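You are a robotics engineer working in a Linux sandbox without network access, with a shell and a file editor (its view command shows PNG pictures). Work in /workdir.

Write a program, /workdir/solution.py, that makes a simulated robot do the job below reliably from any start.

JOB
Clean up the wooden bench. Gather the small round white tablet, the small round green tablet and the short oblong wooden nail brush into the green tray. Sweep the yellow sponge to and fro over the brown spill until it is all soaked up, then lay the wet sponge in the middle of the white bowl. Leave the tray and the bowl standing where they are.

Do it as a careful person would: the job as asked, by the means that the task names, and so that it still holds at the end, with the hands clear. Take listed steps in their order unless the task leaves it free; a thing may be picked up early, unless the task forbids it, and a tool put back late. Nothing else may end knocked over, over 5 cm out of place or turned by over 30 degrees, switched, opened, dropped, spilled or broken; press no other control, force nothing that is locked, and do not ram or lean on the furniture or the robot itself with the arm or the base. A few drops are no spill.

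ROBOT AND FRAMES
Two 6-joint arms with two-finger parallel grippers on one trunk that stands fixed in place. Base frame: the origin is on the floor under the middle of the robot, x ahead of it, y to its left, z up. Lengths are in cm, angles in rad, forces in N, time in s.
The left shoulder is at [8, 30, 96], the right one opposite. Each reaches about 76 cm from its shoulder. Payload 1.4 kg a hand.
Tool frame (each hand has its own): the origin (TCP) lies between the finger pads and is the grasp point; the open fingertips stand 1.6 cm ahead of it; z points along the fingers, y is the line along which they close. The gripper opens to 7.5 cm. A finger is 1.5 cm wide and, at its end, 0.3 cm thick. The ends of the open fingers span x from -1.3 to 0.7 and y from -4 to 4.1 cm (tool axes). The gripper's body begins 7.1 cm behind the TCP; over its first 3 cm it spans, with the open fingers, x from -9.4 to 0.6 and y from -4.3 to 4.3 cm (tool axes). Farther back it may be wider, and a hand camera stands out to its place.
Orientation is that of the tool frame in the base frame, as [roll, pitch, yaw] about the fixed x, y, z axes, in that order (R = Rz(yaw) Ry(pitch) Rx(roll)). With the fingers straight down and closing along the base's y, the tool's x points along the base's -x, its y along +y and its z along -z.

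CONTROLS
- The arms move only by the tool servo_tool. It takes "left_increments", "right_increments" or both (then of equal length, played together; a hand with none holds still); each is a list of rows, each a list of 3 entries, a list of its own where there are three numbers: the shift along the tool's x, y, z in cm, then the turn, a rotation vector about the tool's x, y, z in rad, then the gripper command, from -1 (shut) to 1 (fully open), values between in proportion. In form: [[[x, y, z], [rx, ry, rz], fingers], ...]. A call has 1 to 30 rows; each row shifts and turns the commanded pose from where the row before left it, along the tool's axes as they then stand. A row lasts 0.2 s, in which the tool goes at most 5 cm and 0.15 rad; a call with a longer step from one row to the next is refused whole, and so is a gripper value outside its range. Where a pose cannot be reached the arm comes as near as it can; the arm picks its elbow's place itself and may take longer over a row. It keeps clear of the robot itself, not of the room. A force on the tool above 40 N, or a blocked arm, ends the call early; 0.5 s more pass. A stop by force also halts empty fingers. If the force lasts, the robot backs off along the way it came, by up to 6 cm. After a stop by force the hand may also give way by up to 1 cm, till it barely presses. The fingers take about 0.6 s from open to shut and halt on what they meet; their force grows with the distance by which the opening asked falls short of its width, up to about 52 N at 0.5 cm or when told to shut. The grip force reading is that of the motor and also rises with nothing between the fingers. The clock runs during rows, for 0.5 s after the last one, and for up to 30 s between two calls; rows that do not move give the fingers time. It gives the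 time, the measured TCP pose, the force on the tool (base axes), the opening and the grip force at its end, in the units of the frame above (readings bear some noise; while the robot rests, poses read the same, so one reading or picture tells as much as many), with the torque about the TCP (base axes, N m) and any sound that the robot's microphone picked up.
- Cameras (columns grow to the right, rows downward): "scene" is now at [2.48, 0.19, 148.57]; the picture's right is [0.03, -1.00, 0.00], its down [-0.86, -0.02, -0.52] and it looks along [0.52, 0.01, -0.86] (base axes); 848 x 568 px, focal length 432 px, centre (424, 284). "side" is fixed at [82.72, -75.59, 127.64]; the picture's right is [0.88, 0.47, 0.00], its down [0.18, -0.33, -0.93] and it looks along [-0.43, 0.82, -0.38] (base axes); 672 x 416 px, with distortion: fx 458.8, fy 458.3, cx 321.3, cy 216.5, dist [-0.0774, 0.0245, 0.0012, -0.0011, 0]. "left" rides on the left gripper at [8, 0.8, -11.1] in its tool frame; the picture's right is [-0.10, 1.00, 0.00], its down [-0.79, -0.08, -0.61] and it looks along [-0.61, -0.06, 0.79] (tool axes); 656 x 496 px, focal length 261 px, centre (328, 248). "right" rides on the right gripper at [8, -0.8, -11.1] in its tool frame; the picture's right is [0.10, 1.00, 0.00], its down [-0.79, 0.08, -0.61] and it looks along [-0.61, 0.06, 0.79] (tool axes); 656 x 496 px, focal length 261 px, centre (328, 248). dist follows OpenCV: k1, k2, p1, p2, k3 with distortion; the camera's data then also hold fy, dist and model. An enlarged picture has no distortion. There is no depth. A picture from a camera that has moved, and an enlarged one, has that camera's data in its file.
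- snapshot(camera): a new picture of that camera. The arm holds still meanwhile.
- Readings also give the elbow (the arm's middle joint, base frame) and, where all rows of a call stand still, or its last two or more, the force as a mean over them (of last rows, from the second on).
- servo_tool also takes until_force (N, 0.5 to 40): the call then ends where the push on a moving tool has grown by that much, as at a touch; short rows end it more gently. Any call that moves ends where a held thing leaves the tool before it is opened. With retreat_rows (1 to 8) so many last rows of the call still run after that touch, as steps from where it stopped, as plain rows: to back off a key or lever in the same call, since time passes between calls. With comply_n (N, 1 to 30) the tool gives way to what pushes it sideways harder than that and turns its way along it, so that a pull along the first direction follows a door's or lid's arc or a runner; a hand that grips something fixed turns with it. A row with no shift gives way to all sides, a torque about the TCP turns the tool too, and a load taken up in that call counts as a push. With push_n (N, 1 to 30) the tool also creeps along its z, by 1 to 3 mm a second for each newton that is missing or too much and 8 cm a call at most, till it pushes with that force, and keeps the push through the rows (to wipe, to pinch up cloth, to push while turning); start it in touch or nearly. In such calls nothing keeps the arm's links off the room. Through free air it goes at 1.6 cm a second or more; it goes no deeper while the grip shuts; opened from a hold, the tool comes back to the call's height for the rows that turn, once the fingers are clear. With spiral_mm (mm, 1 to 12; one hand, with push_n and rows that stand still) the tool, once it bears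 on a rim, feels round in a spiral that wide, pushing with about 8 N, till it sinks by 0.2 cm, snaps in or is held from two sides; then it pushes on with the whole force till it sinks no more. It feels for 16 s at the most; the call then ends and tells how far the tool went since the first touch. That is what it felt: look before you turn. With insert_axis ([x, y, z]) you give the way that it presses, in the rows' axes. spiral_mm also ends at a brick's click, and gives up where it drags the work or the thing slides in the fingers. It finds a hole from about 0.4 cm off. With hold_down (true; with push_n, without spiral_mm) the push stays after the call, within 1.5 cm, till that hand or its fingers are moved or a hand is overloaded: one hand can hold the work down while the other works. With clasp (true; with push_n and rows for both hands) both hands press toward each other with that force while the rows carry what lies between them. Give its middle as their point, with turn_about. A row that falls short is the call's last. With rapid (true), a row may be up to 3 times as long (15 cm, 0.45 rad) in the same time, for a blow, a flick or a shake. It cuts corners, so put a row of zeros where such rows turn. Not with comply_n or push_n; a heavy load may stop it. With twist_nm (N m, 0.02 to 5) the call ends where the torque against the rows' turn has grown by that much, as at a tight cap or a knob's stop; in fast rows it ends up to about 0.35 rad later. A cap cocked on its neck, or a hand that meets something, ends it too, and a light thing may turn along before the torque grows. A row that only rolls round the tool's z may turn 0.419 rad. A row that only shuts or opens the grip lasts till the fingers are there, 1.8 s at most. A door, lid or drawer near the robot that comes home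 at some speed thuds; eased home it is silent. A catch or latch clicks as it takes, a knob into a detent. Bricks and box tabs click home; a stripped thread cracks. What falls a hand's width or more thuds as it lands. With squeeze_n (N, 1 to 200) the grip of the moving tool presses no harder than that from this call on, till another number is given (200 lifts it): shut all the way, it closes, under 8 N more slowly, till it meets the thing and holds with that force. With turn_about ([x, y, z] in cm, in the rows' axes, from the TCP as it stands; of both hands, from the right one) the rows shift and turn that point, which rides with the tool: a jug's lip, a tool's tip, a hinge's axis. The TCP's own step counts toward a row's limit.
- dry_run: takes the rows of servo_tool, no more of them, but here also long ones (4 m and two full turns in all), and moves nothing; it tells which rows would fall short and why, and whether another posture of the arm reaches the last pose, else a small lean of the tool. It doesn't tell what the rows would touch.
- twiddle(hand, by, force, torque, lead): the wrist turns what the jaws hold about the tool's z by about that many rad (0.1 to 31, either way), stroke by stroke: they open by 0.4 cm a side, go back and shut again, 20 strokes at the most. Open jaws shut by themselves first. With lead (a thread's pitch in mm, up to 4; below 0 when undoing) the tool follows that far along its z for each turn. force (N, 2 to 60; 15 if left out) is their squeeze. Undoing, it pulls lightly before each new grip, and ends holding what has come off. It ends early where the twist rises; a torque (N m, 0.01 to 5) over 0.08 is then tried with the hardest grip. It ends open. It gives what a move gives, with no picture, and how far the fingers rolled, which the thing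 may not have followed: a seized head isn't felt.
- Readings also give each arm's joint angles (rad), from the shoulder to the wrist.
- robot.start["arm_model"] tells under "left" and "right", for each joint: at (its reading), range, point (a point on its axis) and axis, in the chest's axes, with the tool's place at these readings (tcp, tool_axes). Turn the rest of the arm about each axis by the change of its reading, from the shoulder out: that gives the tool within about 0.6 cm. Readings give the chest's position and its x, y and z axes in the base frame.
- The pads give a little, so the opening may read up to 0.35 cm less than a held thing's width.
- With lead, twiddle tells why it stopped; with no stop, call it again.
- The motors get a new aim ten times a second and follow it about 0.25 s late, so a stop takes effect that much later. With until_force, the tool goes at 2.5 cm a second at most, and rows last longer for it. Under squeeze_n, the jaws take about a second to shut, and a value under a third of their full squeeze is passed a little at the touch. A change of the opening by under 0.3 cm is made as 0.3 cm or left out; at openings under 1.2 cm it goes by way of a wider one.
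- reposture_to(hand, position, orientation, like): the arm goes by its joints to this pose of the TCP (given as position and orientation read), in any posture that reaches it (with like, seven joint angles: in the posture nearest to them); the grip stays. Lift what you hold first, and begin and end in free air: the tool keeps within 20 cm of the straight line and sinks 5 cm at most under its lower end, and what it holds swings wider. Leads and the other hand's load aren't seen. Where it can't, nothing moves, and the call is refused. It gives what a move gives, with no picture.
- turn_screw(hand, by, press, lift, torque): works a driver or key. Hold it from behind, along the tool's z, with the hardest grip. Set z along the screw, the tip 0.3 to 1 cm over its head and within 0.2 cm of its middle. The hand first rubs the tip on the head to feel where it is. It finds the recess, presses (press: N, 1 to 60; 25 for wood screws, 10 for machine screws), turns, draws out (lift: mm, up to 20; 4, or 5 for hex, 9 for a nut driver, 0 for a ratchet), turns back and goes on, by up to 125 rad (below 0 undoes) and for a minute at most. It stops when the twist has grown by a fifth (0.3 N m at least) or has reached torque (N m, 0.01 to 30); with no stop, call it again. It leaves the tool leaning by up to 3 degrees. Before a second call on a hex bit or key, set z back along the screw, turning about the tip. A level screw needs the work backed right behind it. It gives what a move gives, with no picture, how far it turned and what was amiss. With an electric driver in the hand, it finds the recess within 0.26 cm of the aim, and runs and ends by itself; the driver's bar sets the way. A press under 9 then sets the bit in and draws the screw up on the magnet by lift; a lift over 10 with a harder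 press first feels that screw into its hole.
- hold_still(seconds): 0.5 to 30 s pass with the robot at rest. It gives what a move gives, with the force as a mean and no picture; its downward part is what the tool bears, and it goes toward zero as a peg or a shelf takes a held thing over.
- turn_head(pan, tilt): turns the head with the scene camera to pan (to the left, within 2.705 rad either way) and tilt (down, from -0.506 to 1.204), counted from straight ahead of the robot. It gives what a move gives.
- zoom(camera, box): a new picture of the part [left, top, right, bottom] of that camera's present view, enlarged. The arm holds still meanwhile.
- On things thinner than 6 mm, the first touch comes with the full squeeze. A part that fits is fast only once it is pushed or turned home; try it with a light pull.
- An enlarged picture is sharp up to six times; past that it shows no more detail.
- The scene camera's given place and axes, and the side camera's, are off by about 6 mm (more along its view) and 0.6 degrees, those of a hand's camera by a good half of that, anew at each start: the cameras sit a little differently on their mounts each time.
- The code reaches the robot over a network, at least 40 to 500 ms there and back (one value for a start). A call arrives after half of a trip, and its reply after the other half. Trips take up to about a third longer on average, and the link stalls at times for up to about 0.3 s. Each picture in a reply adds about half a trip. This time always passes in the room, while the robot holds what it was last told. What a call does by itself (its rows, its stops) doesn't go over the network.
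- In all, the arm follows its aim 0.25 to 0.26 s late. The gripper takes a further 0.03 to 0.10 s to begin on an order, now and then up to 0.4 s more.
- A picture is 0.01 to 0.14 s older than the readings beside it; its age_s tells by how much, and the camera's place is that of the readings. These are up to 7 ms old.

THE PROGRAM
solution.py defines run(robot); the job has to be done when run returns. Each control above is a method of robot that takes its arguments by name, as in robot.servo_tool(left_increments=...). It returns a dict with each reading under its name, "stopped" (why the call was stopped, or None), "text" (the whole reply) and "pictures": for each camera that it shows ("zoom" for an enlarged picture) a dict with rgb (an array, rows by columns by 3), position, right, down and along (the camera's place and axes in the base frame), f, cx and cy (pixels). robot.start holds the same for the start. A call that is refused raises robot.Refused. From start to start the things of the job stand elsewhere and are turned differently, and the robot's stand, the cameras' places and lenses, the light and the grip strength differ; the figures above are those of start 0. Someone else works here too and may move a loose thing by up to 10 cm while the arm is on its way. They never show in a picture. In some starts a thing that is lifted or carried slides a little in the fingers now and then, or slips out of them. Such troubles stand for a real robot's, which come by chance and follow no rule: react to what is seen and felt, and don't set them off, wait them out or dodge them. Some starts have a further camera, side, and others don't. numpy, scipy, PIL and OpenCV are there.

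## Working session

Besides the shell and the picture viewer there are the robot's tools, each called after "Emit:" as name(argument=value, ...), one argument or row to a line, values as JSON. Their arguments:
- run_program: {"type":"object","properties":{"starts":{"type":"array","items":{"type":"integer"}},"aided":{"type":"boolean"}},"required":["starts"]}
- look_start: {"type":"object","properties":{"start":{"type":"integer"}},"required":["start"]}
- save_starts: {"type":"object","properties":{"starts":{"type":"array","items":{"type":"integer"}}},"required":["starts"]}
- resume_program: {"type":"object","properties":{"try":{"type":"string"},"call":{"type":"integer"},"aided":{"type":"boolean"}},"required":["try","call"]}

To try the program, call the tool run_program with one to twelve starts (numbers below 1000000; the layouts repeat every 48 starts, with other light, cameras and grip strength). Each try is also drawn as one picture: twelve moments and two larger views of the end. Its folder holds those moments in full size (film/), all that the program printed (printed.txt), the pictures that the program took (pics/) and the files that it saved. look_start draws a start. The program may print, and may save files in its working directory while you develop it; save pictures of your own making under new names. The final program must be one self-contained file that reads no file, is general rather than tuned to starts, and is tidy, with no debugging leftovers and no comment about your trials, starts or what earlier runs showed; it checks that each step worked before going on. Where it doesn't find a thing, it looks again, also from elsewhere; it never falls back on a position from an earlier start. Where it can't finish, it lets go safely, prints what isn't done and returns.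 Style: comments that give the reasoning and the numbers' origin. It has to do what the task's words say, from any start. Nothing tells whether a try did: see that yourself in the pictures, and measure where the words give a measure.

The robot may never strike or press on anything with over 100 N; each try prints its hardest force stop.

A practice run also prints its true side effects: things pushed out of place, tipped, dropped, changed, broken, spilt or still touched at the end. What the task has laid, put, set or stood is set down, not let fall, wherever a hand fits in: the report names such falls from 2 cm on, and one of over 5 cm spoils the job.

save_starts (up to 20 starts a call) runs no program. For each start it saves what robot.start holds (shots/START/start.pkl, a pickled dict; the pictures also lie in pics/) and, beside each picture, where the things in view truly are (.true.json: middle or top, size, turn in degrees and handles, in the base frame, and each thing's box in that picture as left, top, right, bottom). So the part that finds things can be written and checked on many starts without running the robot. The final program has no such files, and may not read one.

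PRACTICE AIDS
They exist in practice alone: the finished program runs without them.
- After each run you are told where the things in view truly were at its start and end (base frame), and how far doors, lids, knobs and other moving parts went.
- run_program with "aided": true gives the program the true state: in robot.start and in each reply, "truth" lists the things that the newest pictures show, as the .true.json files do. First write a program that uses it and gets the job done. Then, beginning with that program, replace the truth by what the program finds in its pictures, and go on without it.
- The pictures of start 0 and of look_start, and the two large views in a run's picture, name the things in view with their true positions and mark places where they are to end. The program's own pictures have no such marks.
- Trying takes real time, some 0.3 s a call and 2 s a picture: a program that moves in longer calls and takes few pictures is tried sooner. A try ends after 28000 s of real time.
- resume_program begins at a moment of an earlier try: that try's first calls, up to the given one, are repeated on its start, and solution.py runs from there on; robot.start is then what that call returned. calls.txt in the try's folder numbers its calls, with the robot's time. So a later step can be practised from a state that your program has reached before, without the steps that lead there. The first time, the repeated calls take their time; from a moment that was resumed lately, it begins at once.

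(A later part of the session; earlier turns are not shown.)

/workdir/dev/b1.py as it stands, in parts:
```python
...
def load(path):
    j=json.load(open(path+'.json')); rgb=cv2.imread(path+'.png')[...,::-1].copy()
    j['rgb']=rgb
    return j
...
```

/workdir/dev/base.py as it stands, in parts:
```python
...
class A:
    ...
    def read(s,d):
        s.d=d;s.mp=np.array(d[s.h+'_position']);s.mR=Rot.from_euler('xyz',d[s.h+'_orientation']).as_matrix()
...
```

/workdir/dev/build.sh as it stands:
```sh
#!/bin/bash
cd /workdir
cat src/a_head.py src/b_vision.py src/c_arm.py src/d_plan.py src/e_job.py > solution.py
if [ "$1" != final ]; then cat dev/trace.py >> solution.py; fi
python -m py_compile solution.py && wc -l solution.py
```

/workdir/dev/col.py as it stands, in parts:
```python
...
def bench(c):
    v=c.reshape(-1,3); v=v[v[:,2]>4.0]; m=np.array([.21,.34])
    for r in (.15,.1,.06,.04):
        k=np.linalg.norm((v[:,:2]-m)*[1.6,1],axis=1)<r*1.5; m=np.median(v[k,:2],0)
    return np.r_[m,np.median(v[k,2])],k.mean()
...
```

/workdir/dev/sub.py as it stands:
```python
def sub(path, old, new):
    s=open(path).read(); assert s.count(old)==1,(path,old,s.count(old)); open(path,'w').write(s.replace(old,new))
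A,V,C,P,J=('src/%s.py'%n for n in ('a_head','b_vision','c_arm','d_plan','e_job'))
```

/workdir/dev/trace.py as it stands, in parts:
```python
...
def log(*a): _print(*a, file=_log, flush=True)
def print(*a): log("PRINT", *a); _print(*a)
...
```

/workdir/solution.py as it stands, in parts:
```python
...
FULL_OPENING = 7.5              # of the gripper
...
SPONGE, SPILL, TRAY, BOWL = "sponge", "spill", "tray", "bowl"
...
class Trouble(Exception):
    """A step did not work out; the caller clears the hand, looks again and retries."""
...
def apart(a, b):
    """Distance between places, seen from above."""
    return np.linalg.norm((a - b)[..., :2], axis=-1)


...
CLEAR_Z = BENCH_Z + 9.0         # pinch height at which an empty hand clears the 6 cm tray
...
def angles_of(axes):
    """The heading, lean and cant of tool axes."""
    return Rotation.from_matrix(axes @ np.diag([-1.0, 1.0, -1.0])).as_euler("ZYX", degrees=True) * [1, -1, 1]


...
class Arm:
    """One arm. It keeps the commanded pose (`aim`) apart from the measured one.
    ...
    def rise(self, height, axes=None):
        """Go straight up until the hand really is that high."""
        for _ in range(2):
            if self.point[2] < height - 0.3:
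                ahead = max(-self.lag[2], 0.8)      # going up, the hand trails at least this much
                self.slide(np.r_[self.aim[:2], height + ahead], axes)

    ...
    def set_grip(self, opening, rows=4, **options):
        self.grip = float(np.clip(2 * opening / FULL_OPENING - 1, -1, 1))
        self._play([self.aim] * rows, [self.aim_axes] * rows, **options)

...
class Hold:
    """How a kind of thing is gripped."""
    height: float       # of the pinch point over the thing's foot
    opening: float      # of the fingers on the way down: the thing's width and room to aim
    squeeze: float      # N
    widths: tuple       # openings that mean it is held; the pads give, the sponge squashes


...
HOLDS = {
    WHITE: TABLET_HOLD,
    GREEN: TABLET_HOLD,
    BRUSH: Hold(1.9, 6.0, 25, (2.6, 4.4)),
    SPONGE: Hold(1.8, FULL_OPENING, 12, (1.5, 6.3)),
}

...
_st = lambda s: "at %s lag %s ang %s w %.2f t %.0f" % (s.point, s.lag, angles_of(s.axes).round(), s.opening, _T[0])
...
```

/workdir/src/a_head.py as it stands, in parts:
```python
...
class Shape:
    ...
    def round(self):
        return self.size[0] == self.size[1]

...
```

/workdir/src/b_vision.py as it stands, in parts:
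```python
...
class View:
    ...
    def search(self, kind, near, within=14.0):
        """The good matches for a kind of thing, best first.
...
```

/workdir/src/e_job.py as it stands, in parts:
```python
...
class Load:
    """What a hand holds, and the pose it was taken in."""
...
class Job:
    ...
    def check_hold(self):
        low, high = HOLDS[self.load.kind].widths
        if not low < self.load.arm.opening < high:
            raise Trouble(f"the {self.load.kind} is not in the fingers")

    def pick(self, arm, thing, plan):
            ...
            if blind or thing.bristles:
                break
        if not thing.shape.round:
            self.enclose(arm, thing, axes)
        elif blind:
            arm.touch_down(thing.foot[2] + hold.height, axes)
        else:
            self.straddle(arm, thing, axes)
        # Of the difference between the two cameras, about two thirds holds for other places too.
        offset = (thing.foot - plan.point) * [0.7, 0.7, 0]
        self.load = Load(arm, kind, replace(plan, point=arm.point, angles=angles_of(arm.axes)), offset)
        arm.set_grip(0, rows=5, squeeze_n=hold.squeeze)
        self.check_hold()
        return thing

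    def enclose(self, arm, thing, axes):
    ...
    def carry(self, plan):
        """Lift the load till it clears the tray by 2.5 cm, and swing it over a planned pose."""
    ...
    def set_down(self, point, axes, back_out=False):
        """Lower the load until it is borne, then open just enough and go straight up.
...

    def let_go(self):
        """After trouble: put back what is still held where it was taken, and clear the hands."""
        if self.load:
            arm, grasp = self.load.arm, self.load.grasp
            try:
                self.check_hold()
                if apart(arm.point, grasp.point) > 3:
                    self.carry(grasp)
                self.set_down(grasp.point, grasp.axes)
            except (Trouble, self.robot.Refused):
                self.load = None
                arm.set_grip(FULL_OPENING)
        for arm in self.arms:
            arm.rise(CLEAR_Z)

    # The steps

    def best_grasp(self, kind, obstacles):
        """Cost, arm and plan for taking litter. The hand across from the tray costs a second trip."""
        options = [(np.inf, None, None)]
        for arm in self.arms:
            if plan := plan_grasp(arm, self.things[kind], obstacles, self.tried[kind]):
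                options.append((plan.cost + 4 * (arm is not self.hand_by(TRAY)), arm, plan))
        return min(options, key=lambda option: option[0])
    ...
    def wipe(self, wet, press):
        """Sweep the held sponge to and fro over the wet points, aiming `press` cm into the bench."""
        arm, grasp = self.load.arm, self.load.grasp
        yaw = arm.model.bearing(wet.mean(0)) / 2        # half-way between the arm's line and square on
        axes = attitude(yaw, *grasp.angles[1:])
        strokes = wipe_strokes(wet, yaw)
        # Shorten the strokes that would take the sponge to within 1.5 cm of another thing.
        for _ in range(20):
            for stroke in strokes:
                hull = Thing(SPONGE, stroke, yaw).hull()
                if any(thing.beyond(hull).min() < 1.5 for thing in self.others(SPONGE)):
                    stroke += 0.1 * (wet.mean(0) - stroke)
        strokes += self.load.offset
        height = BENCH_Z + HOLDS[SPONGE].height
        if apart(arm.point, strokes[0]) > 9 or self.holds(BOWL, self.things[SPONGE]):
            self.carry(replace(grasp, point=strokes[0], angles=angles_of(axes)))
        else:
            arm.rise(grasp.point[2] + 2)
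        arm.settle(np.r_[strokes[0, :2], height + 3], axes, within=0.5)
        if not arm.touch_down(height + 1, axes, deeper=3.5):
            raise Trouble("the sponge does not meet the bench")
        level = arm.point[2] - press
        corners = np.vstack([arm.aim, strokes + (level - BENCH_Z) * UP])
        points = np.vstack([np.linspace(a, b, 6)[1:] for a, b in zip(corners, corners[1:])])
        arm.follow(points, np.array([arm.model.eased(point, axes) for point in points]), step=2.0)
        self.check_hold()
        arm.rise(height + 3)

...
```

Emit:
run_program(
  starts=[27],
  aided=true,
)

```text
start 27: the program ran to its end; ended at 278 s after 159 calls; force stops 0; side effects: none; picture: runs/023_start27/film.png
truly, at the start (base frame, cm): descaling tablet middle [42.5, -7.0, 86.6], turned 8.0 degrees; peg tray top [45.4, 30.0, 86.4], turned 65.0 degrees; toilet tablet middle [55.6, -5.1, 86.6], turned 82.0 degrees; nail brush middle [48.5, 3.7, 87.7], turned -40.0 degrees; cleaning sponge middle [52.0, -25.0, 87.7]; manicure bowl top [42.3, -40.7, 86.4], turned -153.0 degrees; peg tray middle [45.4, 30.0, 89.0], turned 65.0 degrees; manicure bowl middle [42.3, -40.7, 88.3], turned -153.0 degrees; right bench top drawer middle [53.8, -23.0, 73.6], slid to 0.0 (shut 0.0, open 34.3); rinsing beaker middle [71.0, 33.0, 91.0], turned -90.0 degrees; wax spatula middle [70.0, 18.5, 86.1], turned -94.0 degrees; measuring jug middle [69.6, 47.3, 92.0], turned -80.0 degrees; right bench second drawer middle [53.7, -23.0, 59.3], slid to 0.0 (shut 0.0, open 34.3); blush brush middle [73.9, 10.6, 87.4], turned -85.0 degrees; wax pot middle [79.2, 29.4, 89.8], turned -110.0 degrees; battery middle [75.0, 51.9, 88.5], turned -90.0 degrees
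truly, at the end (base frame, cm): descaling tablet middle [43.1, 24.5, 87.0], turned 38.0 degrees; peg tray top [45.7, 30.0, 86.4], turned 65.0 degrees; toilet tablet middle [48.5, 35.8, 87.0], turned 103.0 degrees; nail brush middle [45.5, 30.1, 88.1], turned 1.0 degrees; cleaning sponge middle [42.3, -40.7, 88.8]; manicure bowl top [42.3, -40.7, 86.4], turned -153.0 degrees; manicure bowl middle [42.3, -40.7, 88.3], turned -153.0 degrees; peg tray middle [45.7, 30.0, 89.0], turned 65.0 degrees
truly, parts that move: right bench top drawer slides from 0 (shut) to 343 (open) mm: 0 at the start, 0 to 0 on the way, 0 at the end; right bench second drawer slides from 0 (shut) to 343 (open) mm: 0 at the start, 0 to 0 on the way, 0 at the end; bench cupboard right door turns from 0 (shut) to 100 (open) degrees: 0 at the start, 0 to 0 on the way, 0 at the end; hair dryer slide switch slides from 0 (shut) to 24 (open) mm: 0 at the start, 0 to 0 on the way, 0 at the end
Starting over, as the sponge is not in the fingers.
```

```bash
cd /workdir && awk '/^pick right spong/{f=1} f' runs/023_start27/log.txt | grep -v "^   [a-z]" | cut -c1-175 | head -70
```

```text
pick right spong[ 51.64 -25.62  86.  ] yaw 11 m 0.87 plan[ 51.64 -25.62  87.8 ] [10.87  7.5   0.  ] cost 0.06
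    set_grip 7.50 -> None at [ 17.86 -52.17  96.58] lag [-0.14 -0.17 -0.42] ang [-60.  -1.  -0.] w 7.49 t 135
    rise 95.02 -> None at [ 17.86 -52.17  96.58] lag [-0.14 -0.17 -0.42] ang [-60.  -1.  -0.] w 7.49 t 135
    travel [ 51.64 -25.62  95.  ] axes[11.  7.  0.] 95.00 -> None at [ 52.75 -25.6   95.3 ] lag [1.1  0.03 0.29] ang [10. 12. -0.] w 7.49 t 142
  find sponge hand -> spong[ 53.1  -24.07  87.86] yaw 10 m 0.86
    settle [ 53.1  -24.07  93.46] axes[10.  7.  0.] -> None at [ 50.79 -24.53  92.66] lag [-0.17 -0.23 -0.45] ang [9. 7. 0.] w 7.49 t 148
  find sponge hand -> spong[ 52.62 -24.22  87.65] yaw 9 m 0.86
    settle [ 52.62 -24.22  93.25] axes[9. 7. 0.] -> None at [ 54.28 -23.91  93.98] lag [1.7  0.19 0.22] ang [ 9. 13. -0.] w 7.49 t 153
    settle [ 52.62 -24.22  89.45] axes[9. 7. 0.] -> None at [ 52.39 -24.23  89.2 ] lag [-0.22 -0.2  -0.32] ang [9. 7. 0.] w 7.49 t 160
      play 5 at [ 52.58 -23.83  90.15] lag [-0.02  0.2   0.69] ang [9. 8. 1.] w 1.56 t 166
    set_grip 0 -> None at [ 52.58 -23.83  90.15] lag [-0.02  0.2   0.69] ang [9. 8. 1.] w 1.56 t 166
wipe array(8185, 3) 0.80
      play 3 at [ 53.37 -23.52  92.65] lag [0.76 0.51 0.44] ang [ 9. 10.  0.] w 0.26 t 167
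    rise 91.42 -> None at [ 53.37 -23.52  92.65] lag [0.76 0.51 0.44] ang [ 9. 10.  0.] w 0.26 t 167
      play 4 at [ 49.24 -19.96  90.24] lag [ 0.17 -0.2  -0.56] ang [10.  7.  0.] w 0.26 t 169
      play 2 at [ 49.41 -19.42  91.34] lag [ 0.13 -0.12 -0.02] ang [10.  7.  0.] w 0.26 t 170
    settle [ 49.45 -19.5   90.8 ] axes[10.  8.  0.] -> None at [ 49.41 -19.42  91.34] lag [ 0.13 -0.12 -0.02] ang [10.  7.  0.] w 0.26 t 170
      play 5 at [ 49.33 -19.21  89.3 ] lag [0.05 0.09 1.1 ] ang [10.  8.  1.] w 0.26 t 172
      play 2 at [ 49.3 -19.3  89.8] lag [ 0.03 -0.    0.6 ] ang [10.  8.  0.] w 0.26 t 173
    touch_down 88.80 axes[10.  8.  0.] -> True at [ 49.3 -19.3  89.8] lag [ 0.03 -0.    0.6 ] ang [10.  8.  0.] w 0.26 t 173
      play 101 at [ 49.43 -17.73  89.6 ] lag [-0.02  1.77  0.6 ] ang [10.  8.  2.] w 0.26 t 195
PRINT Starting over, as the sponge is not in the fingers.
let_go
    set_grip 7.50 -> None at [ 49.39 -17.86  89.61] lag [-0.06  1.65  0.61] ang [10.  8.  2.] w 7.44 t 197
    rise 95.00 -> None at [18.25 52.25 96.86] lag [ 0.25  0.25 -0.14] ang [60. -0.  0.] w 4.86 t 197
    rise 95.00 -> None at [ 51.29 -18.93  96.21] lag [1.83 0.57 0.41] ang [10. 12.  1.] w 7.46 t 199
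    rise 95.06 -> None at [ 51.29 -18.93  96.21] lag [1.83 0.57 0.41] ang [10. 12.  1.] w 7.46 t 199
    travel [ 18. -52.  97.] axes[-60.  -0.   0.] 95.00 -> None at [ 18.11 -52.02  96.98] lag [ 0.11 -0.02 -0.02] ang [-60.  -0.  -0.] w 7.46 t 203
survey -> None 
wipe_and_stow
leftovers -> array(705, 3) 
pick right spong[ 50.08 -24.39  86.  ] yaw 17 m 0.88 plan[ 50.08 -24.39  87.8 ] [17.05  7.5   0.  ] cost 0.41
    set_grip 7.50 -> None at [ 18.11 -52.02  96.98] lag [ 0.11 -0.02 -0.02] ang [-60.  -0.  -0.] w 7.46 t 203
    rise 95.02 -> None at [ 18.11 -52.02  96.98] lag [ 0.11 -0.02 -0.02] ang [-60.  -0.  -0.] w 7.46 t 203
    travel [ 50.08 -24.39  95.  ] axes[17.  8. -0.] 95.00 -> None at [ 50.57 -24.5   95.56] lag [ 0.49 -0.11  0.56] ang [16.  9. -0.] w 7.46 t 209
  find sponge hand -> spong[ 51.4  -22.96  87.7 ] yaw 16 m 0.87
    settle [ 51.4  -22.96  93.3 ] axes[16.  7. -0.] -> None at [ 51.38 -22.99  93.29] lag [-0.04 -0.17  0.66] ang [16.  8.  0.] w 7.46 t 212
  find sponge hand -> spong[ 51.39 -22.73  87.51] yaw 15 m 0.87
    settle [ 51.39 -22.73  93.11] axes[15.  7. -0.] -> None at [ 51.68 -22.5   93.84] lag [0.4 0.1 0.5] ang [16.  9. -0.] w 7.46 t 217
    settle [ 51.39 -22.73  89.31] axes[15.  7. -0.] -> None at [ 51.32 -22.74  89.29] lag [-0.01  0.01 -0.54] ang [15.  7.  0.] w 7.46 t 220
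      play 5 at [ 51.41 -22.81  89.26] lag [ 0.08 -0.06 -0.05] ang [15.  7.  0.] w 3.46 t 226
    set_grip 0 -> None at [ 51.41 -22.81  89.26] lag [ 0.08 -0.06 -0.05] ang [15.  7.  0.] w 3.46 t 226
wipe array(2274, 3) 0.80
      play 2 at [ 51.36 -22.65  92.04] lag [0.03 0.1  0.23] ang [16.  8.  0.] w 3.28 t 228
    rise 91.01 -> None at [ 51.36 -22.65  92.04] lag [0.03 0.1  0.23] ang [16.  8.  0.] w 3.28 t 228
      play 3 at [ 50.06 -19.22  90.47] lag [ 0.14 -0.07 -0.33] ang [11.  6.  0.] w 3.28 t 229
    settle [ 49.93 -19.1   90.8 ] axes[11.  7.  0.] -> None at [ 50.06 -19.22  90.47] lag [ 0.14 -0.07 -0.33] ang [11.  6.  0.] w 3.28 t 229
      play 5 at [ 49.93 -19.25  89.02] lag [ 0.01 -0.1   0.82] ang [11.  7.  0.] w 3.30 t 230
      play 2 at [ 49.86 -19.21  89.25] lag [-0.06 -0.06  0.33] ang [11.  7.  0.] w 3.28 t 231
    touch_down 88.80 axes[11.  7.  0.] -> True at [ 49.86 -19.21  89.25] lag [-0.06 -0.06  0.33] ang [11.  7.  0.] w 3.28 t 231
      play 108 at [ 49.86 -17.44  89.12] lag [-0.08  1.66  0.67] ang [11.  7.  3.] w 3.30 t 256
      play 3 at [ 49.79 -18.56  91.84] lag [-0.15  0.54  0.24] ang [11.  7.  1.] w 3.28 t 257
    rise 90.80 -> None at [ 49.79 -18.56  91.84] lag [-0.15  0.54  0.24] ang [11.  7.  1.] w 3.28 t 257
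carry plan[ 41.96 -41.23  89.06] [-15.     5.     0.32] cost 0.06
      play 4 at [ 51.41 -18.56  96.08] lag [ 1.47  0.53 -1.09] ang [11. 12.  1.] w 3.28 t 258
    rise 96.38 -> None at [ 51.41 -18.56  96.08] lag [ 1.47  0.53 -1.09] ang [11. 12.  1.] w 3.28 t 258
    rise 95.44 -> None at [ 51.41 -18.56  96.08] lag [ 1.47  0.53 -1.09] ang [11. 12.  1.] w 3.28 t 258
      play 8 at [ 41.77 -41.26  96.55] lag [-0.19 -0.02 -0.33] ang [-15.   4.  -0.] w 3.28 t 260
    travel [ 41.96 -41.23  96.88] axes[-15.   5.   0.] 95.38 -> None at [ 41.77 -41.26  96.55] lag [-0.19 -0.02 -0.33] ang [-15.   4.  -0.] w 3.28 t 260
leftovers -> [] 
OFFSET [ 0.92  1.16 -0.  ] local [0.   0.   3.06]
lay_in bowl[ 41.96 -41.23  86.  ] yaw 1 m 0.66 plan[ 41.96 -41.23  89.06] [-15.     5.     0.32] cost 0.06
carry plan[ 41.96 -41.23  86.  ] [-15.     5.     0.32] cost 0.06
    rise 96.38 -> None at [ 41.77 -41.26  96.55] lag [-0.19 -0.02 -0.33] ang [-15.   4.  -0.] w 3.28 t 260
    rise 95.38 -> None at [ 41.77 -41.26  96.55] lag [-0.19 -0.02 -0.33] ang [-15.   4.  -0.] w 3.28 t 260
      play 2 at [ 41.77 -41.24  96.56] lag [-0.19 -0.   -0.32] ang [-15.   4.  -0.] w 3.28 t 262
    travel [ 41.96 -41.23  96.88] axes[-15.   5.   0.] 95.38 -> None at [ 41.77 -41.24  96.56] lag [-0.19 -0.   -0.32] ang [-15.   4.  -0.] w 3.28 t 262
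  find bowl hand -> bowl[ 42.92 -41.46  86.11] yaw -0 m 0.76
set_down [ 43.51 -41.55  90.18] axes[-15.   5.   0.]
      play 2 at [ 43.48 -41.6   96.69] lag [-0.13 -0.06  0.13] ang [-15.   5.  -0.] w 3.28 t 263
```

```bash
cd /workdir && cat > dev/grips.py <<'EOF'
import re,glob,sys,numpy as np
num=r"\[\s*([-\d.]+)\s+([-\d.]+)\s+([-\d.]+)\s*\]"
want=sys.argv[1]
rows=[]
for f in sorted(glob.glob("runs/0[12]*/log.txt")):
    L=open(f).read().split("\n")
    for i,l in enumerate(L):
        if l.startswith("pick ") and l.split()[2].startswith(want):
            seen=None; pre=None
            for j in range(i+1,min(i+25,len(L))):
                m=L[j]
                if m.startswith("PRINT"): break
                if m.startswith("  find "+want) and re.search(num,m): seen=np.array(re.search(num,m).groups(),float)
                if "set_grip 0 " in m:
                    at=np.array(re.search(" at "+num,m).groups(),float); w=float(re.search(r" w (\S+)",m).group(1)); ang=np.array(re.search(" ang "+num,m).groups(),float)
                    nxt=next((x for x in L[j+1:j+6] if " w " in x),None); w2=float(re.search(r" w (\S+)",nxt).group(1)) if nxt else np.nan
                    rows.append((f[5:-8],seen[2],*(pre-seen),*(at-pre),ang[1],w,w2)); break
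                if " at [" in m and "play" not in m: pre=np.array(re.search(" at "+num,m).groups(),float)
rows.sort(key=lambda r:r[-2])
print(len(rows),"run seen_z | before closing - seen | moved in closing | lean w w_after")
for r in rows[:14]+rows[-4:]: print("%-14s %.2f | %5.2f %5.2f %5.2f | %5.2f %5.2f %5.2f | %3.0f %.2f %.2f"%r)
a=np.array([r[1:] for r in rows]); print(np.percentile(a,[5,50,95],axis=0).round(2)); print("corr w vs seen z",np.corrcoef(a[:,0],a[:,-2])[0,1])
print(np.round(sorted(zip(a[:,0],a[:,-2]))[-10:],2).tolist())
EOF
python dev/grips.py spong; python dev/grips.py nail | tail -24; ls runs/023_start27/pics | grep png | tr '\n' ' '
```

```text
49 run seen_z | before closing - seen | moved in closing | lean w w_after
023_start27    87.65 | -0.23 -0.01  1.55 |  0.19  0.40  0.95 |   8 1.56 0.26
010_start61    86.68 | -0.09 -0.01  1.52 |  0.24  0.02  0.86 |  17 2.99 2.83
021_start202   87.49 |  0.04  0.02  1.95 |  0.41  0.05  0.31 |  26 3.06 2.65
010_start65    87.12 | -0.13  0.06  1.68 |  0.22 -0.02  0.67 |  23 3.07 2.81
010_start58    87.68 | -0.01  0.02  1.63 |  0.18 -0.06  0.65 |  25 3.08 2.80
019_start153   85.87 | -0.02  0.03  1.74 | -0.02 -0.09  0.47 |  23 3.14 2.85
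020_start152   87.00 | -0.10  0.02  1.79 |  0.25  0.00  0.06 |  13 3.20 2.88
021_start204   86.69 | -0.03  0.00  1.74 |  0.06  0.05  0.18 |  12 3.31 2.88
010_start51    86.84 | -0.03  0.03  1.78 |  0.04  0.01  0.24 |  13 3.33 3.06
012_start63    86.88 |  0.01  0.05  1.98 |  0.34 -0.05  0.00 |  23 3.37 3.08
020_start160   86.67 | -0.09 -0.01  1.55 |  0.06 -0.03  0.53 |  30 3.38 3.37
021_start211   85.89 |  0.00  0.00  1.71 |  0.04 -0.08  0.45 |  28 3.40 3.07
019_start157   86.67 |  0.12  0.04  2.09 | -0.03 -0.02 -0.06 |  15 3.42 2.95
012_start67    85.88 | -0.04  0.11  1.75 |  0.02 -0.17  0.41 |  25 3.45 3.29
010_start52    86.75 | -0.06  0.02  1.81 |  0.07 -0.03 -0.12 |  30 3.94 3.70
019_start149   87.28 | -0.05  0.02  1.72 |  0.11 -0.03 -0.24 |  22 3.96 3.70
012_start62    86.35 |  0.04  0.03  1.90 | -0.06 -0.02 -0.35 |  25 3.97 3.65
012_start59    86.61 |  0.02 -0.02  1.54 |  0.00  0.06  0.04 |  22 4.00 3.83
[[ 8.588e+01 -1.400e-01 -6.000e-02  1.460e+00 -5.000e-02 -9.000e-02
  -3.100e-01  1.200e+01  3.060e+00  2.800e+00]
 [ 8.687e+01  0.000e+00  2.000e-02  1.700e+00  8.000e-02 -2.000e-02
   1.600e-01  2.400e+01  3.550e+00  3.330e+00]
 [ 8.762e+01  1.000e-01  7.000e-02  2.060e+00  2.600e-01  7.000e-02
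   6.600e-01  3.000e+01  3.950e+00  3.720e+00]]
corr w vs seen z -0.17346759329074618
[[87.28, 3.5], [87.28, 3.96], [87.34, 3.71], [87.44, 3.48], [87.49, 3.06], [87.51, 3.46], [87.57, 3.78], [87.65, 1.56], [87.68, 3.08], [87.69, 3.74]]
016_start102   87.43 | -0.02 -0.02  1.90 |  0.22  0.21  0.24 |   0 2.01 7.47
017_start102   86.24 |  0.17  0.07  2.52 |  0.02 -0.01 -0.09 |   0 3.33 3.33
014_start101   86.86 |  0.05  0.05  2.16 |  0.02 -0.01  0.23 |  20 3.34 3.34
016_start107   86.20 | -0.05  0.11  2.12 | -0.07 -0.06 -0.23 |   2 3.35 3.35
017_start110   86.51 |  0.10 -0.01  2.07 | -0.03 -0.01  0.14 |  10 3.35 3.35
013_start0     86.54 | -0.04  0.01  1.76 | -0.04 -0.02 -0.01 |  -0 3.36 3.36
015_start101   85.54 |  0.03  0.07  1.84 | -0.28 -0.10  0.10 |   0 3.36 3.36
015_start102   86.31 | -0.07  0.08  1.98 | -0.09  0.02 -0.07 |  -3 3.36 3.36
016_start102   87.48 | -0.18 -0.05  1.66 |  0.03  0.00 -0.12 |  -1 3.36 3.36
016_start104   86.00 | -0.02 -0.07  1.81 | -0.01  0.07  0.11 |  -0 3.36 3.36
014_start111   86.58 | -0.04 -0.01  1.66 | -0.11 -0.01  0.15 |  20 3.37 3.35
016_start106   86.13 | -0.06 -0.02  2.09 |  0.05 -0.02  0.05 |  -5 3.37 3.37
012_start106   86.53 |  0.06 -0.15  2.11 | -0.09  0.08 -0.21 |   0 3.60 3.60
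012_start60    86.40 |  0.10 -0.04  2.21 |  0.03  0.02 -0.45 |  -3 3.60 7.46
017_start108   86.25 | -0.11  0.02  1.87 |  0.24 -0.04 -0.01 |  -7 3.60 3.60
021_start202   86.57 | -0.10 -0.02  1.93 | -0.04  0.04  0.00 |  -0 3.61 3.61
[[ 8.552e+01 -1.600e-01 -1.100e-01  1.520e+00 -1.300e-01 -7.000e-02
  -6.700e-01 -7.000e+00  3.350e+00        nan]
 [ 8.622e+01 -1.000e-02 -0.000e+00  1.910e+00 -2.000e-02  1.000e-02
  -1.000e-01  2.500e+00  3.550e+00        nan]
 [ 8.710e+01  1.200e-01  1.100e-01  2.470e+00  1.300e-01  1.200e-01
   2.600e-01  2.700e+01  3.580e+00        nan]]
corr w vs seen z -0.4542782436253346
[[86.93, 3.55], [87.05, 3.54], [87.07, 3.5], [87.08, 3.57], [87.16, 3.56], [87.29, 3.5], [87.43, 2.01], [87.45, 1.98], [87.48, 3.36], [87.54, 2.01]]
000_left.png 000_right.png 000_scene.png 000_side.png 007_scene.png 010_left.png 012_left.png 018_left.png 024_left.png 036_scene.png 039_left.png 041_left.png 051_left.png 056_left.png 069_scene.png 072_left.png 075_left.png 089_left.png 101_scene.png 102_zoom.png 104_right.png 111_right.png 143_scene.png 144_zoom.png 146_right.png 149_right.png 174_zoom.png 176_right.png 189_scene.png 190_zoom.png 
```

```bash
cd /workdir && python - <<'EOF'
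import sys; sys.path.insert(0,'dev')
from sub import *
sub(P,'''    widths: tuple       # openings that mean it is held; the pads give, the sponge squashes
''','''    widths: tuple       # openings that mean a good grip; the pads give, the sponge squashes
''')
sub(P,'''    SPONGE: Hold(1.8, FULL_OPENING, 12, (1.5, 6.3)),
''','''    # Below the sponge's middle, or the pads ride up over its edge; the tips still clear the bench.
    SPONGE: Hold(1.5, FULL_OPENING, 12, (2.4, 6.3)),
''')
sub(J,'''        low, high = HOLDS[self.load.kind].widths
        if not low < self.load.arm.opening < high:
            raise Trouble(f"the {self.load.kind} is not in the fingers")
''','''        if self.load.arm.opening < 0.6:     # half a tablet's thickness
            raise Trouble(f"the {self.load.kind} has slipped out of the fingers")
''')
sub(J,'''        # Of the difference between the two cameras, about two thirds holds for other places too.
        offset = (thing.foot - plan.point) * [0.7, 0.7, 0]
        self.load = Load(arm, kind, replace(plan, point=arm.point, angles=angles_of(arm.axes)), offset)
        arm.set_grip(0, rows=5, squeeze_n=hold.squeeze)
        self.check_hold()
        return thing
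''','''        grasp = replace(plan, point=arm.point, angles=angles_of(arm.axes))
        arm.set_grip(0, rows=5, squeeze_n=hold.squeeze)
        if not hold.widths[0] < arm.opening < hold.widths[1]:
            raise Trouble(f"the fingers have no good grip on the {kind}")
        # Of the difference between the two cameras, about two thirds holds for other places too.
        self.load = Load(arm, kind, grasp, (thing.foot - plan.point) * [0.7, 0.7, 0])
        return thing
''')
s=open(J).read()
i=s.index("    def let_go(self"); j=s.index("    # The steps")
s=s[:i]+'''    def let_go(self):
        """After trouble: put back what is still held where it was taken, and clear the hands."""
        if self.load:
            arm, grasp = self.load.arm, self.load.grasp
            with suppress(Trouble, self.robot.Refused):
                arm.set_grip(0)     # gives emptied fingers the time to meet
                self.check_hold()
                if apart(arm.point, grasp.point) > 3:
                    self.carry(grasp)
                self.set_down(grasp.point, grasp.axes)
            self.load = None
        for arm in self.arms:
            if arm.grip == -1:
                arm.set_grip(min(arm.opening + 3, FULL_OPENING) if arm.opening < 0.6 else FULL_OPENING)
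            arm.rise(CLEAR_Z)

'''+s[j:]
s=s.replace('''                arm.set_grip(min(arm.opening + 3, FULL_OPENING) if arm.opening < 0.6 else FULL_OPENING)
''','''                arm.set_grip(FULL_OPENING)
''').replace("            if arm.grip == -1:\n","            if arm.grip == -1:      # still told to shut\n")
open(J,'w').write(s)
sub(J,'''            arm.rise(grasp.point[2] + 2)
''','''            arm.rise(grasp.point[2] + 2)
            self.check_hold()
''')
EOF
sed -n '/def let_go/,/# The steps/p' src/e_job.py; dev/build.sh && cat >> solution.py <<'EOF'
_play = Arm._play
def _tp(self, points, axes, **k):
    try: _play(self, points, axes, **k)
    finally:
        if self.side == "right" and self.grip < 0: log("      play", len(points), _st(self))
Arm._play = _tp
EOF
```

```text
    def let_go(self):
        """After trouble: put back what is still held where it was taken, and clear the hands."""
        if self.load:
            arm, grasp = self.load.arm, self.load.grasp
            with suppress(Trouble, self.robot.Refused):
                arm.set_grip(0)     # gives emptied fingers the time to meet
                self.check_hold()
                if apart(arm.point, grasp.point) > 3:
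                    self.carry(grasp)
                self.set_down(grasp.point, grasp.axes)
            self.load = None
        for arm in self.arms:
            if arm.grip == -1:      # still told to shut
                arm.set_grip(FULL_OPENING)
            arm.rise(CLEAR_Z)

    # The steps
1347 solution.py
```

Emit:
run_program(
  starts=[27,61,202,65,58,52,31,144],
  aided=true,
)

```text
start 27: the program ran to its end; ended at 245 s after 140 calls; force stops 0; side effects: none; picture: runs/024_start27/film.png
truly, at the start (base frame, cm): descaling tablet middle [42.5, -7.0, 86.6], turned 8.0 degrees; peg tray top [45.4, 30.0, 86.4], turned 65.0 degrees; toilet tablet middle [55.6, -5.1, 86.6], turned 82.0 degrees; nail brush middle [48.5, 3.7, 87.7], turned -40.0 degrees; cleaning sponge middle [52.0, -25.0, 87.7]; manicure bowl top [42.3, -40.7, 86.4], turned -153.0 degrees; peg tray middle [45.4, 30.0, 89.0], turned 65.0 degrees; manicure bowl middle [42.3, -40.7, 88.3], turned -153.0 degrees; right bench top drawer middle [53.8, -23.0, 73.6], slid to 0.0 (shut 0.0, open 34.3); rinsing beaker middle [71.0, 33.0, 91.0], turned -90.0 degrees; wax spatula middle [70.0, 18.5, 86.1], turned -94.0 degrees; measuring jug middle [69.6, 47.3, 92.0], turned -80.0 degrees; right bench second drawer middle [53.7, -23.0, 59.3], slid to 0.0 (shut 0.0, open 34.3); blush brush middle [73.9, 10.6, 87.4], turned -85.0 degrees; wax pot middle [79.2, 29.4, 89.8], turned -110.0 degrees; battery middle [75.0, 51.9, 88.5], turned -90.0 degrees
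truly, at the end (base frame, cm): descaling tablet middle [43.2, 24.4, 87.0], turned 38.0 degrees; peg tray top [45.7, 30.1, 86.4], turned 65.0 degrees; toilet tablet middle [48.1, 35.9, 87.0], turned 103.0 degrees; nail brush middle [45.3, 30.3, 88.1], turned 1.0 degrees; cleaning sponge middle [42.3, -40.7, 88.8]; manicure bowl top [42.3, -40.7, 86.4], turned -153.0 degrees; manicure bowl middle [42.3, -40.7, 88.3], turned -153.0 degrees; peg tray middle [45.7, 30.1, 89.0], turned 65.0 degrees
truly, parts that move: right bench top drawer slides from 0 (shut) to 343 (open) mm: 0 at the start, 0 to 0 on the way, 0 at the end; right bench second drawer slides from 0 (shut) to 343 (open) mm: 0 at the start, 0 to 0 on the way, 0 at the end; bench cupboard right door turns from 0 (shut) to 100 (open) degrees: 0 at the start, 0 to 0 on the way, 0 at the end; hair dryer slide switch slides from 0 (shut) to 24 (open) mm: 0 at the start, 0 to 0 on the way, 0 at the end

start 61: the program ran to its end; ended at 207 s after 123 calls; force stops 0; side effects: none; picture: runs/024_start61/film.png
truly, at the start (base frame, cm): descaling tablet middle [49.9, -3.5, 86.6], turned -6.0 degrees; peg tray top [52.7, 25.6, 86.4], turned -91.0 degrees; toilet tablet middle [67.9, 12.0, 86.6], turned 156.0 degrees; nail brush middle [46.7, 3.2, 87.7], turned 14.0 degrees; cleaning sponge middle [57.0, -25.0, 87.7]; manicure bowl top [61.4, -38.3, 86.4], turned 94.0 degrees; peg tray middle [52.7, 25.6, 89.0], turned -91.0 degrees; manicure bowl middle [61.4, -38.3, 88.3], turned 94.0 degrees; right bench top drawer middle [58.8, -23.0, 73.6], slid to 0.0 (shut 0.0, open 34.3); right bench second drawer middle [58.7, -23.0, 59.3], slid to 0.0 (shut 0.0, open 34.3); curd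 soap bar middle [79.5, -37.0, 87.3], turned -86.0 degrees; face cloth middle [78.3, -14.2, 86.3], its own corners [[67.6, -4.5, 86.5], [68.4, -24.2, 86.3], [88.3, -23.5, 86.3], [87.5, -3.8, 86.4]], 100% lying open
truly, at the end (base frame, cm): descaling tablet middle [53.0, 31.5, 87.0], turned 8.0 degrees; peg tray top [52.9, 25.6, 86.4], turned -91.0 degrees; toilet tablet middle [52.7, 20.0, 87.0], turned 160.0 degrees; nail brush middle [52.9, 25.4, 88.1], turned 1.0 degrees; cleaning sponge middle [61.5, -38.6, 88.9]; peg tray middle [52.9, 25.6, 89.0], turned -91.0 degrees
truly, parts that move: right bench top drawer slides from 0 (shut) to 343 (open) mm: 0 at the start, 0 to 0 on the way, 0 at the end; right bench second drawer slides from 0 (shut) to 343 (open) mm: 0 at the start, 0 to 0 on the way, 0 at the end; brush washer button button slides from 0 (shut) to 3 (open) mm: -0 at the start, -0 to -0 on the way, -0 at the end; wax warmer dial turns from 0 (shut) to 180 (open) degrees: 0 at the start, 0 to 0 on the way, 0 at the end

start 202: the program ran to its end; ended at 367 s after 233 calls; force stops 0; side effects: nail brush tipped; nail brush on the floor; nail brush was dropped, not set down; picture: runs/024_start202/film.png
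truly, at the start (base frame, cm): descaling tablet middle [42.9, -0.7, 86.6], turned -121.0 degrees; peg tray top [51.0, 36.7, 86.4], turned -109.0 degrees; toilet tablet middle [58.6, 4.9, 86.6], turned -170.0 degrees; nail brush middle [40.6, 9.1, 87.7], turned 86.0 degrees; cleaning sponge middle [57.0, -20.0, 87.7]; manicure bowl top [50.3, -34.0, 86.4], turned 15.0 degrees; manicure bowl middle [50.3, -34.0, 88.3], turned 15.0 degrees; peg tray middle [51.0, 36.7, 89.0], turned -109.0 degrees; right bench top drawer middle [58.8, -18.0, 73.6], slid to 0.0 (shut 0.0, open 34.3); right bench second drawer middle [58.7, -18.0, 59.3], slid to 0.0 (shut 0.0, open 34.3); bench cupboard right door middle [41.9, 27.1, 45.8], turned to 0.0 degrees (shut 0.0, open 100.0); wax spatula middle [75.0, 23.5, 86.1], turned -94.0 degrees
truly, at the end (base frame, cm): descaling tablet middle [49.5, 31.3, 87.0], turned -81.0 degrees; peg tray top [51.0, 36.7, 86.4], turned -109.0 degrees; toilet tablet middle [53.4, 42.0, 87.0], turned -127.0 degrees; nail brush middle [32.0, -19.9, 1.8], turned -57.0 degrees; cleaning sponge middle [50.3, -34.1, 88.8]; manicure bowl top [50.3, -34.1, 86.4], turned 15.0 degrees; peg tray middle [51.0, 36.7, 89.0], turned -109.0 degrees; manicure bowl middle [50.3, -34.1, 88.3], turned 15.0 degrees
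truly, parts that move: right bench top drawer slides from 0 (shut) to 343 (open) mm: 0 at the start, 0 to 0 on the way, 0 at the end; right bench second drawer slides from 0 (shut) to 343 (open) mm: 0 at the start, 0 to 0 on the way, 0 at the end; bench cupboard right door turns from 0 (shut) to 100 (open) degrees: 0 at the start, 0 to 0 on the way, 0 at the end; brush washer button button slides from 0 (shut) to 3 (open) mm: -0 at the start, -0 to -0 on the way, -0 at the end
Starting over, as the left arm stopped short (stopped in row 5 (left hand): the held thing left the tool; the commanded pose is now the measured one).
Starting over, as the nail brush is out of reach.
Not done: the nail brush is not in the tray, or is overturned.

start 65: the program ran to its end; ended at 221 s after 117 calls; force stops 0; side effects: none; picture: runs/024_start65/film.png
truly, at the start (base frame, cm): descaling tablet middle [45.0, 5.4, 86.6], turned -33.0 degrees; peg tray top [50.4, 33.6, 86.4], turned -77.0 degrees; toilet tablet middle [66.1, 5.8, 86.6], turned 165.0 degrees; nail brush middle [47.8, 12.7, 87.7], turned 8.0 degrees; cleaning sponge middle [57.0, -20.0, 87.7]; manicure bowl top [53.5, -35.7, 86.4], turned 126.0 degrees; manicure bowl middle [53.5, -35.7, 88.3], turned 126.0 degrees; peg tray middle [50.4, 33.6, 89.0], turned -77.0 degrees; right bench top drawer middle [58.8, -18.0, 73.6], slid to 0.0 (shut 0.0, open 34.3); right bench second drawer middle [58.7, -18.0, 59.3], slid to 0.0 (shut 0.0, open 34.3); curd soap bar middle [79.5, -32.0, 87.3], turned -86.0 degrees; face cloth middle [78.3, -9.2, 86.3], its own corners [[67.6, 0.5, 86.5], [68.4, -19.2, 86.3], [88.3, -18.5, 86.3], [87.5, 1.2, 86.4]], 100% lying open; bench cupboard right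 door middle [41.9, 27.1, 45.8], turned to 0.0 degrees (shut 0.0, open 100.0); wax spatula middle [75.0, 23.5, 86.1], turned -94.0 degrees
truly, at the end (base frame, cm): descaling tablet middle [49.5, 39.9, 87.0], turned 13.0 degrees; peg tray top [50.7, 33.6, 86.4], turned -76.0 degrees; toilet tablet middle [52.4, 28.1, 87.0], turned 174.0 degrees; nail brush middle [50.7, 34.1, 88.1], turned 1.0 degrees; cleaning sponge middle [53.5, -35.7, 88.7]; manicure bowl top [53.5, -35.7, 86.4], turned 126.0 degrees; peg tray middle [50.7, 33.6, 89.0], turned -76.0 degrees; manicure bowl middle [53.5, -35.7, 88.3], turned 126.0 degrees
truly, parts that move: right bench top drawer slides from 0 (shut) to 343 (open) mm: 0 at the start, 0 to 0 on the way, 0 at the end; right bench second drawer slides from 0 (shut) to 343 (open) mm: 0 at the start, 0 to 0 on the way, 0 at the end; bench cupboard right door turns from 0 (shut) to 100 (open) degrees: 0 at the start, 0 to 0 on the way, 0 at the end; brush washer button button slides from 0 (shut) to 3 (open) mm: -0 at the start, -0 to -0 on the way, -0 at the end; wax warmer dial turns from 0 (shut) to 180 (open) degrees: 0 at the start, 0 to 0 on the way, 0 at the end

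start 58: the program ran to its end; ended at 222 s after 127 calls; force stops 0; side effects: none; picture: runs/024_start58/film.png
truly, at the start (base frame, cm): descaling tablet middle [42.9, -0.7, 86.6], turned -121.0 degrees; peg tray top [51.0, 36.7, 86.4], turned -109.0 degrees; toilet tablet middle [58.6, 4.9, 86.6], turned -170.0 degrees; nail brush middle [40.6, 9.1, 87.7], turned 86.0 degrees; cleaning sponge middle [57.0, -20.0, 87.7]; manicure bowl top [50.3, -34.0, 86.4], turned 15.0 degrees; manicure bowl middle [50.3, -34.0, 88.3], turned 15.0 degrees; peg tray middle [51.0, 36.7, 89.0], turned -109.0 degrees; right bench top drawer middle [58.8, -18.0, 73.6], slid to 0.0 (shut 0.0, open 34.3); right bench second drawer middle [58.7, -18.0, 59.3], slid to 0.0 (shut 0.0, open 34.3); bench cupboard right door middle [41.9, 27.1, 45.8], turned to 0.0 degrees (shut 0.0, open 100.0); wax spatula middle [75.0, 23.5, 86.1], turned -94.0 degrees
truly, at the end (base frame, cm): descaling tablet middle [49.4, 31.4, 87.0], turned -38.0 degrees; peg tray top [51.0, 36.7, 86.4], turned -109.0 degrees; toilet tablet middle [53.5, 42.0, 87.0], turned -129.0 degrees; nail brush middle [49.2, 36.9, 88.1], turned 168.0 degrees; cleaning sponge middle [50.4, -34.1, 88.9]; manicure bowl top [50.3, -34.0, 86.4], turned 15.0 degrees; peg tray middle [51.0, 36.7, 89.0], turned -109.0 degrees; manicure bowl middle [50.3, -34.0, 88.3], turned 15.0 degrees
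truly, parts that move: right bench top drawer slides from 0 (shut) to 343 (open) mm: 0 at the start, 0 to 0 on the way, 0 at the end; right bench second drawer slides from 0 (shut) to 343 (open) mm: 0 at the start, 0 to 0 on the way, 0 at the end; bench cupboard right door turns from 0 (shut) to 100 (open) degrees: 0 at the start, 0 to 0 on the way, 0 at the end; brush washer button button slides from 0 (shut) to 3 (open) mm: -0 at the start, -0 to -0 on the way, -0 at the end

start 52: the program ran to its end; ended at 191 s after 115 calls; force stops 0; side effects: none; picture: runs/024_start52/film.png
truly, at the start (base frame, cm): descaling tablet middle [43.3, 1.5, 86.6], turned -67.0 degrees; peg tray top [49.5, 44.0, 86.4], turned 75.0 degrees; toilet tablet middle [56.6, 14.3, 86.6], turned -58.0 degrees; nail brush middle [45.0, 20.0, 87.7], turned 95.0 degrees; cleaning sponge middle [57.0, -15.0, 87.7]; manicure bowl middle [54.2, -32.0, 88.3], turned -99.0 degrees; peg tray middle [49.5, 44.0, 89.0], turned 75.0 degrees; right bench top drawer middle [58.8, -13.0, 73.6], slid to 0.0 (shut 0.0, open 34.3); right bench second drawer middle [58.7, -13.0, 59.3], slid to 0.0 (shut 0.0, open 34.3); curd soap bar middle [79.5, -27.0, 87.3], turned -86.0 degrees; bench cupboard right door middle [41.9, 32.1, 45.8], turned to 0.0 degrees (shut 0.0, open 100.0); wax spatula middle [75.0, 28.5, 86.1], turned -94.0 degrees
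truly, at the end (base frame, cm): descaling tablet middle [48.0, 38.0, 87.0], turned -19.0 degrees; peg tray top [49.5, 44.0, 86.4], turned 75.0 degrees; toilet tablet middle [51.4, 49.6, 87.0], turned -12.0 degrees; nail brush middle [48.1, 44.1, 88.1], turned 152.0 degrees; cleaning sponge middle [54.2, -32.1, 88.7]; manicure bowl top [54.2, -32.0, 86.4], turned -99.0 degrees; peg tray middle [49.5, 44.0, 89.0], turned 75.0 degrees; manicure bowl middle [54.2, -32.0, 88.3], turned -99.0 degrees
truly, parts that move: right bench top drawer slides from 0 (shut) to 343 (open) mm: 0 at the start, 0 to 0 on the way, 0 at the end; right bench second drawer slides from 0 (shut) to 343 (open) mm: 0 at the start, 0 to 0 on the way, 0 at the end; bench cupboard right door turns from 0 (shut) to 100 (open) degrees: 0 at the start, 0 to 0 on the way, 0 at the end; wax warmer dial turns from 0 (shut) to 180 (open) degrees: 0 at the start, 0 to 0 on the way, 0 at the end

start 31: the program ran to its end; ended at 227 s after 125 calls; force stops 0; side effects: none; picture: runs/024_start31/film.png
truly, at the start (base frame, cm): descaling tablet middle [38.4, -16.9, 86.6], turned -99.0 degrees; peg tray top [49.3, 28.7, 86.4], turned -88.0 degrees; toilet tablet middle [56.2, 7.0, 86.6], turned -139.0 degrees; nail brush middle [53.1, -1.4, 87.7], turned -6.0 degrees; cleaning sponge middle [52.0, -25.0, 87.7]; manicure bowl top [41.6, -40.9, 86.4], turned -63.0 degrees; manicure bowl middle [41.6, -40.9, 88.3], turned -63.0 degrees; peg tray middle [49.3, 28.7, 89.0], turned -88.0 degrees; right bench top drawer middle [53.8, -23.0, 73.6], slid to 0.0 (shut 0.0, open 34.3); right bench second drawer middle [53.7, -23.0, 59.3], slid to 0.0 (shut 0.0, open 34.3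); rinsing beaker middle [71.0, 33.0, 91.0], turned -90.0 degrees; wax spatula middle [70.0, 18.5, 86.1], turned -94.0 degrees; measuring jug middle [69.6, 47.3, 92.0], turned -80.0 degrees; bench cupboard right door middle [36.9, 22.1, 45.8], turned to 0.0 degrees (shut 0.0, open 100.0); curd soap bar middle [74.5, -37.0, 87.3], turned -86.0 degrees
truly, at the end (base frame, cm): descaling tablet middle [49.3, 22.6, 87.0], turned -57.0 degrees; peg tray top [49.5, 28.7, 86.4], turned -88.0 degrees; toilet tablet middle [49.3, 35.0, 87.0], turned -114.0 degrees; nail brush middle [49.7, 29.0, 88.1], turned 1.0 degrees; cleaning sponge middle [41.5, -41.1, 88.8]; manicure bowl top [41.6, -40.9, 86.4], turned -63.0 degrees; manicure bowl middle [41.6, -40.9, 88.3], turned -63.0 degrees; peg tray middle [49.5, 28.7, 89.0], turned -88.0 degrees
truly, parts that move: right bench top drawer slides from 0 (shut) to 343 (open) mm: 0 at the start, 0 to 0 on the way, 0 at the end; right bench second drawer slides from 0 (shut) to 343 (open) mm: 0 at the start, 0 to 0 on the way, 0 at the end; bench cupboard right door turns from 0 (shut) to 100 (open) degrees: 0 at the start, 0 to 0 on the way, 0 at the end; wax warmer dial turns from 0 (shut) to 180 (open) degrees: 0 at the start, 0 to 0 on the way, 0 at the end; brush washer button button slides from 0 (shut) to 3 (open) mm: -0 at the start, -0 to -0 on the way, -0 at the end; hair dryer slide switch slides from 0 (shut) to 24 (open) mm: 0 at the start, 0 to 0 on the way, 0 at the end

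start 144: the program ran to its end; ended at 256 s after 135 calls; force stops 0; side effects: none; picture: runs/024_start144/film.png
truly, at the start (base frame, cm): descaling tablet middle [43.9, -10.4, 86.6], turned 32.0 degrees; peg tray top [51.2, 34.5, 86.4], turned 74.0 degrees; toilet tablet middle [62.8, -2.6, 86.6], turned -179.0 degrees; nail brush middle [46.5, 15.6, 87.7], turned 4.0 degrees; cleaning sponge middle [57.0, -20.0, 87.7]; manicure bowl top [50.4, -34.7, 86.4], turned 91.0 degrees; manicure bowl middle [50.4, -34.7, 88.3], turned 91.0 degrees; peg tray middle [51.2, 34.5, 89.0], turned 74.0 degrees; right bench top drawer middle [58.8, -18.0, 73.6], slid to 0.0 (shut 0.0, open 34.3); right bench second drawer middle [58.7, -18.0, 59.3], slid to 0.0 (shut 0.0, open 34.3); bench cupboard right door middle [41.9, 27.1, 45.8], turned to 0.0 degrees (shut 0.0, open 100.0); wax spatula middle [75.0, 23.5, 86.1], turned -94.0 degrees
truly, at the end (base frame, cm): descaling tablet middle [49.5, 29.3, 87.0], turned 77.0 degrees; peg tray top [51.2, 34.5, 86.4], turned 74.0 degrees; toilet tablet middle [52.9, 41.0, 87.0], turned -148.0 degrees; nail brush middle [51.0, 35.3, 88.1], turned -18.0 degrees; cleaning sponge middle [50.5, -34.9, 88.8]; manicure bowl top [50.4, -34.7, 86.4], turned 91.0 degrees; manicure bowl middle [50.4, -34.7, 88.3], turned 91.0 degrees; peg tray middle [51.2, 34.5, 89.0], turned 74.0 degrees
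truly, parts that move: right bench top drawer slides from 0 (shut) to 343 (open) mm: 0 at the start, 0 to 0 on the way, 0 at the end; right bench second drawer slides from 0 (shut) to 343 (open) mm: 0 at the start, 0 to 0 on the way, 0 at the end; bench cupboard right door turns from 0 (shut) to 100 (open) degrees: 0 at the start, 0 to 0 on the way, 0 at the end; brush washer button button slides from 0 (shut) to 3 (open) mm: -0 at the start, -0 to -0 on the way, -0 at the end; hair dryer slide switch slides from 0 (shut) to 24 (open) mm: 0 at the start, 0 to 0 on the way, 0 at the end
```

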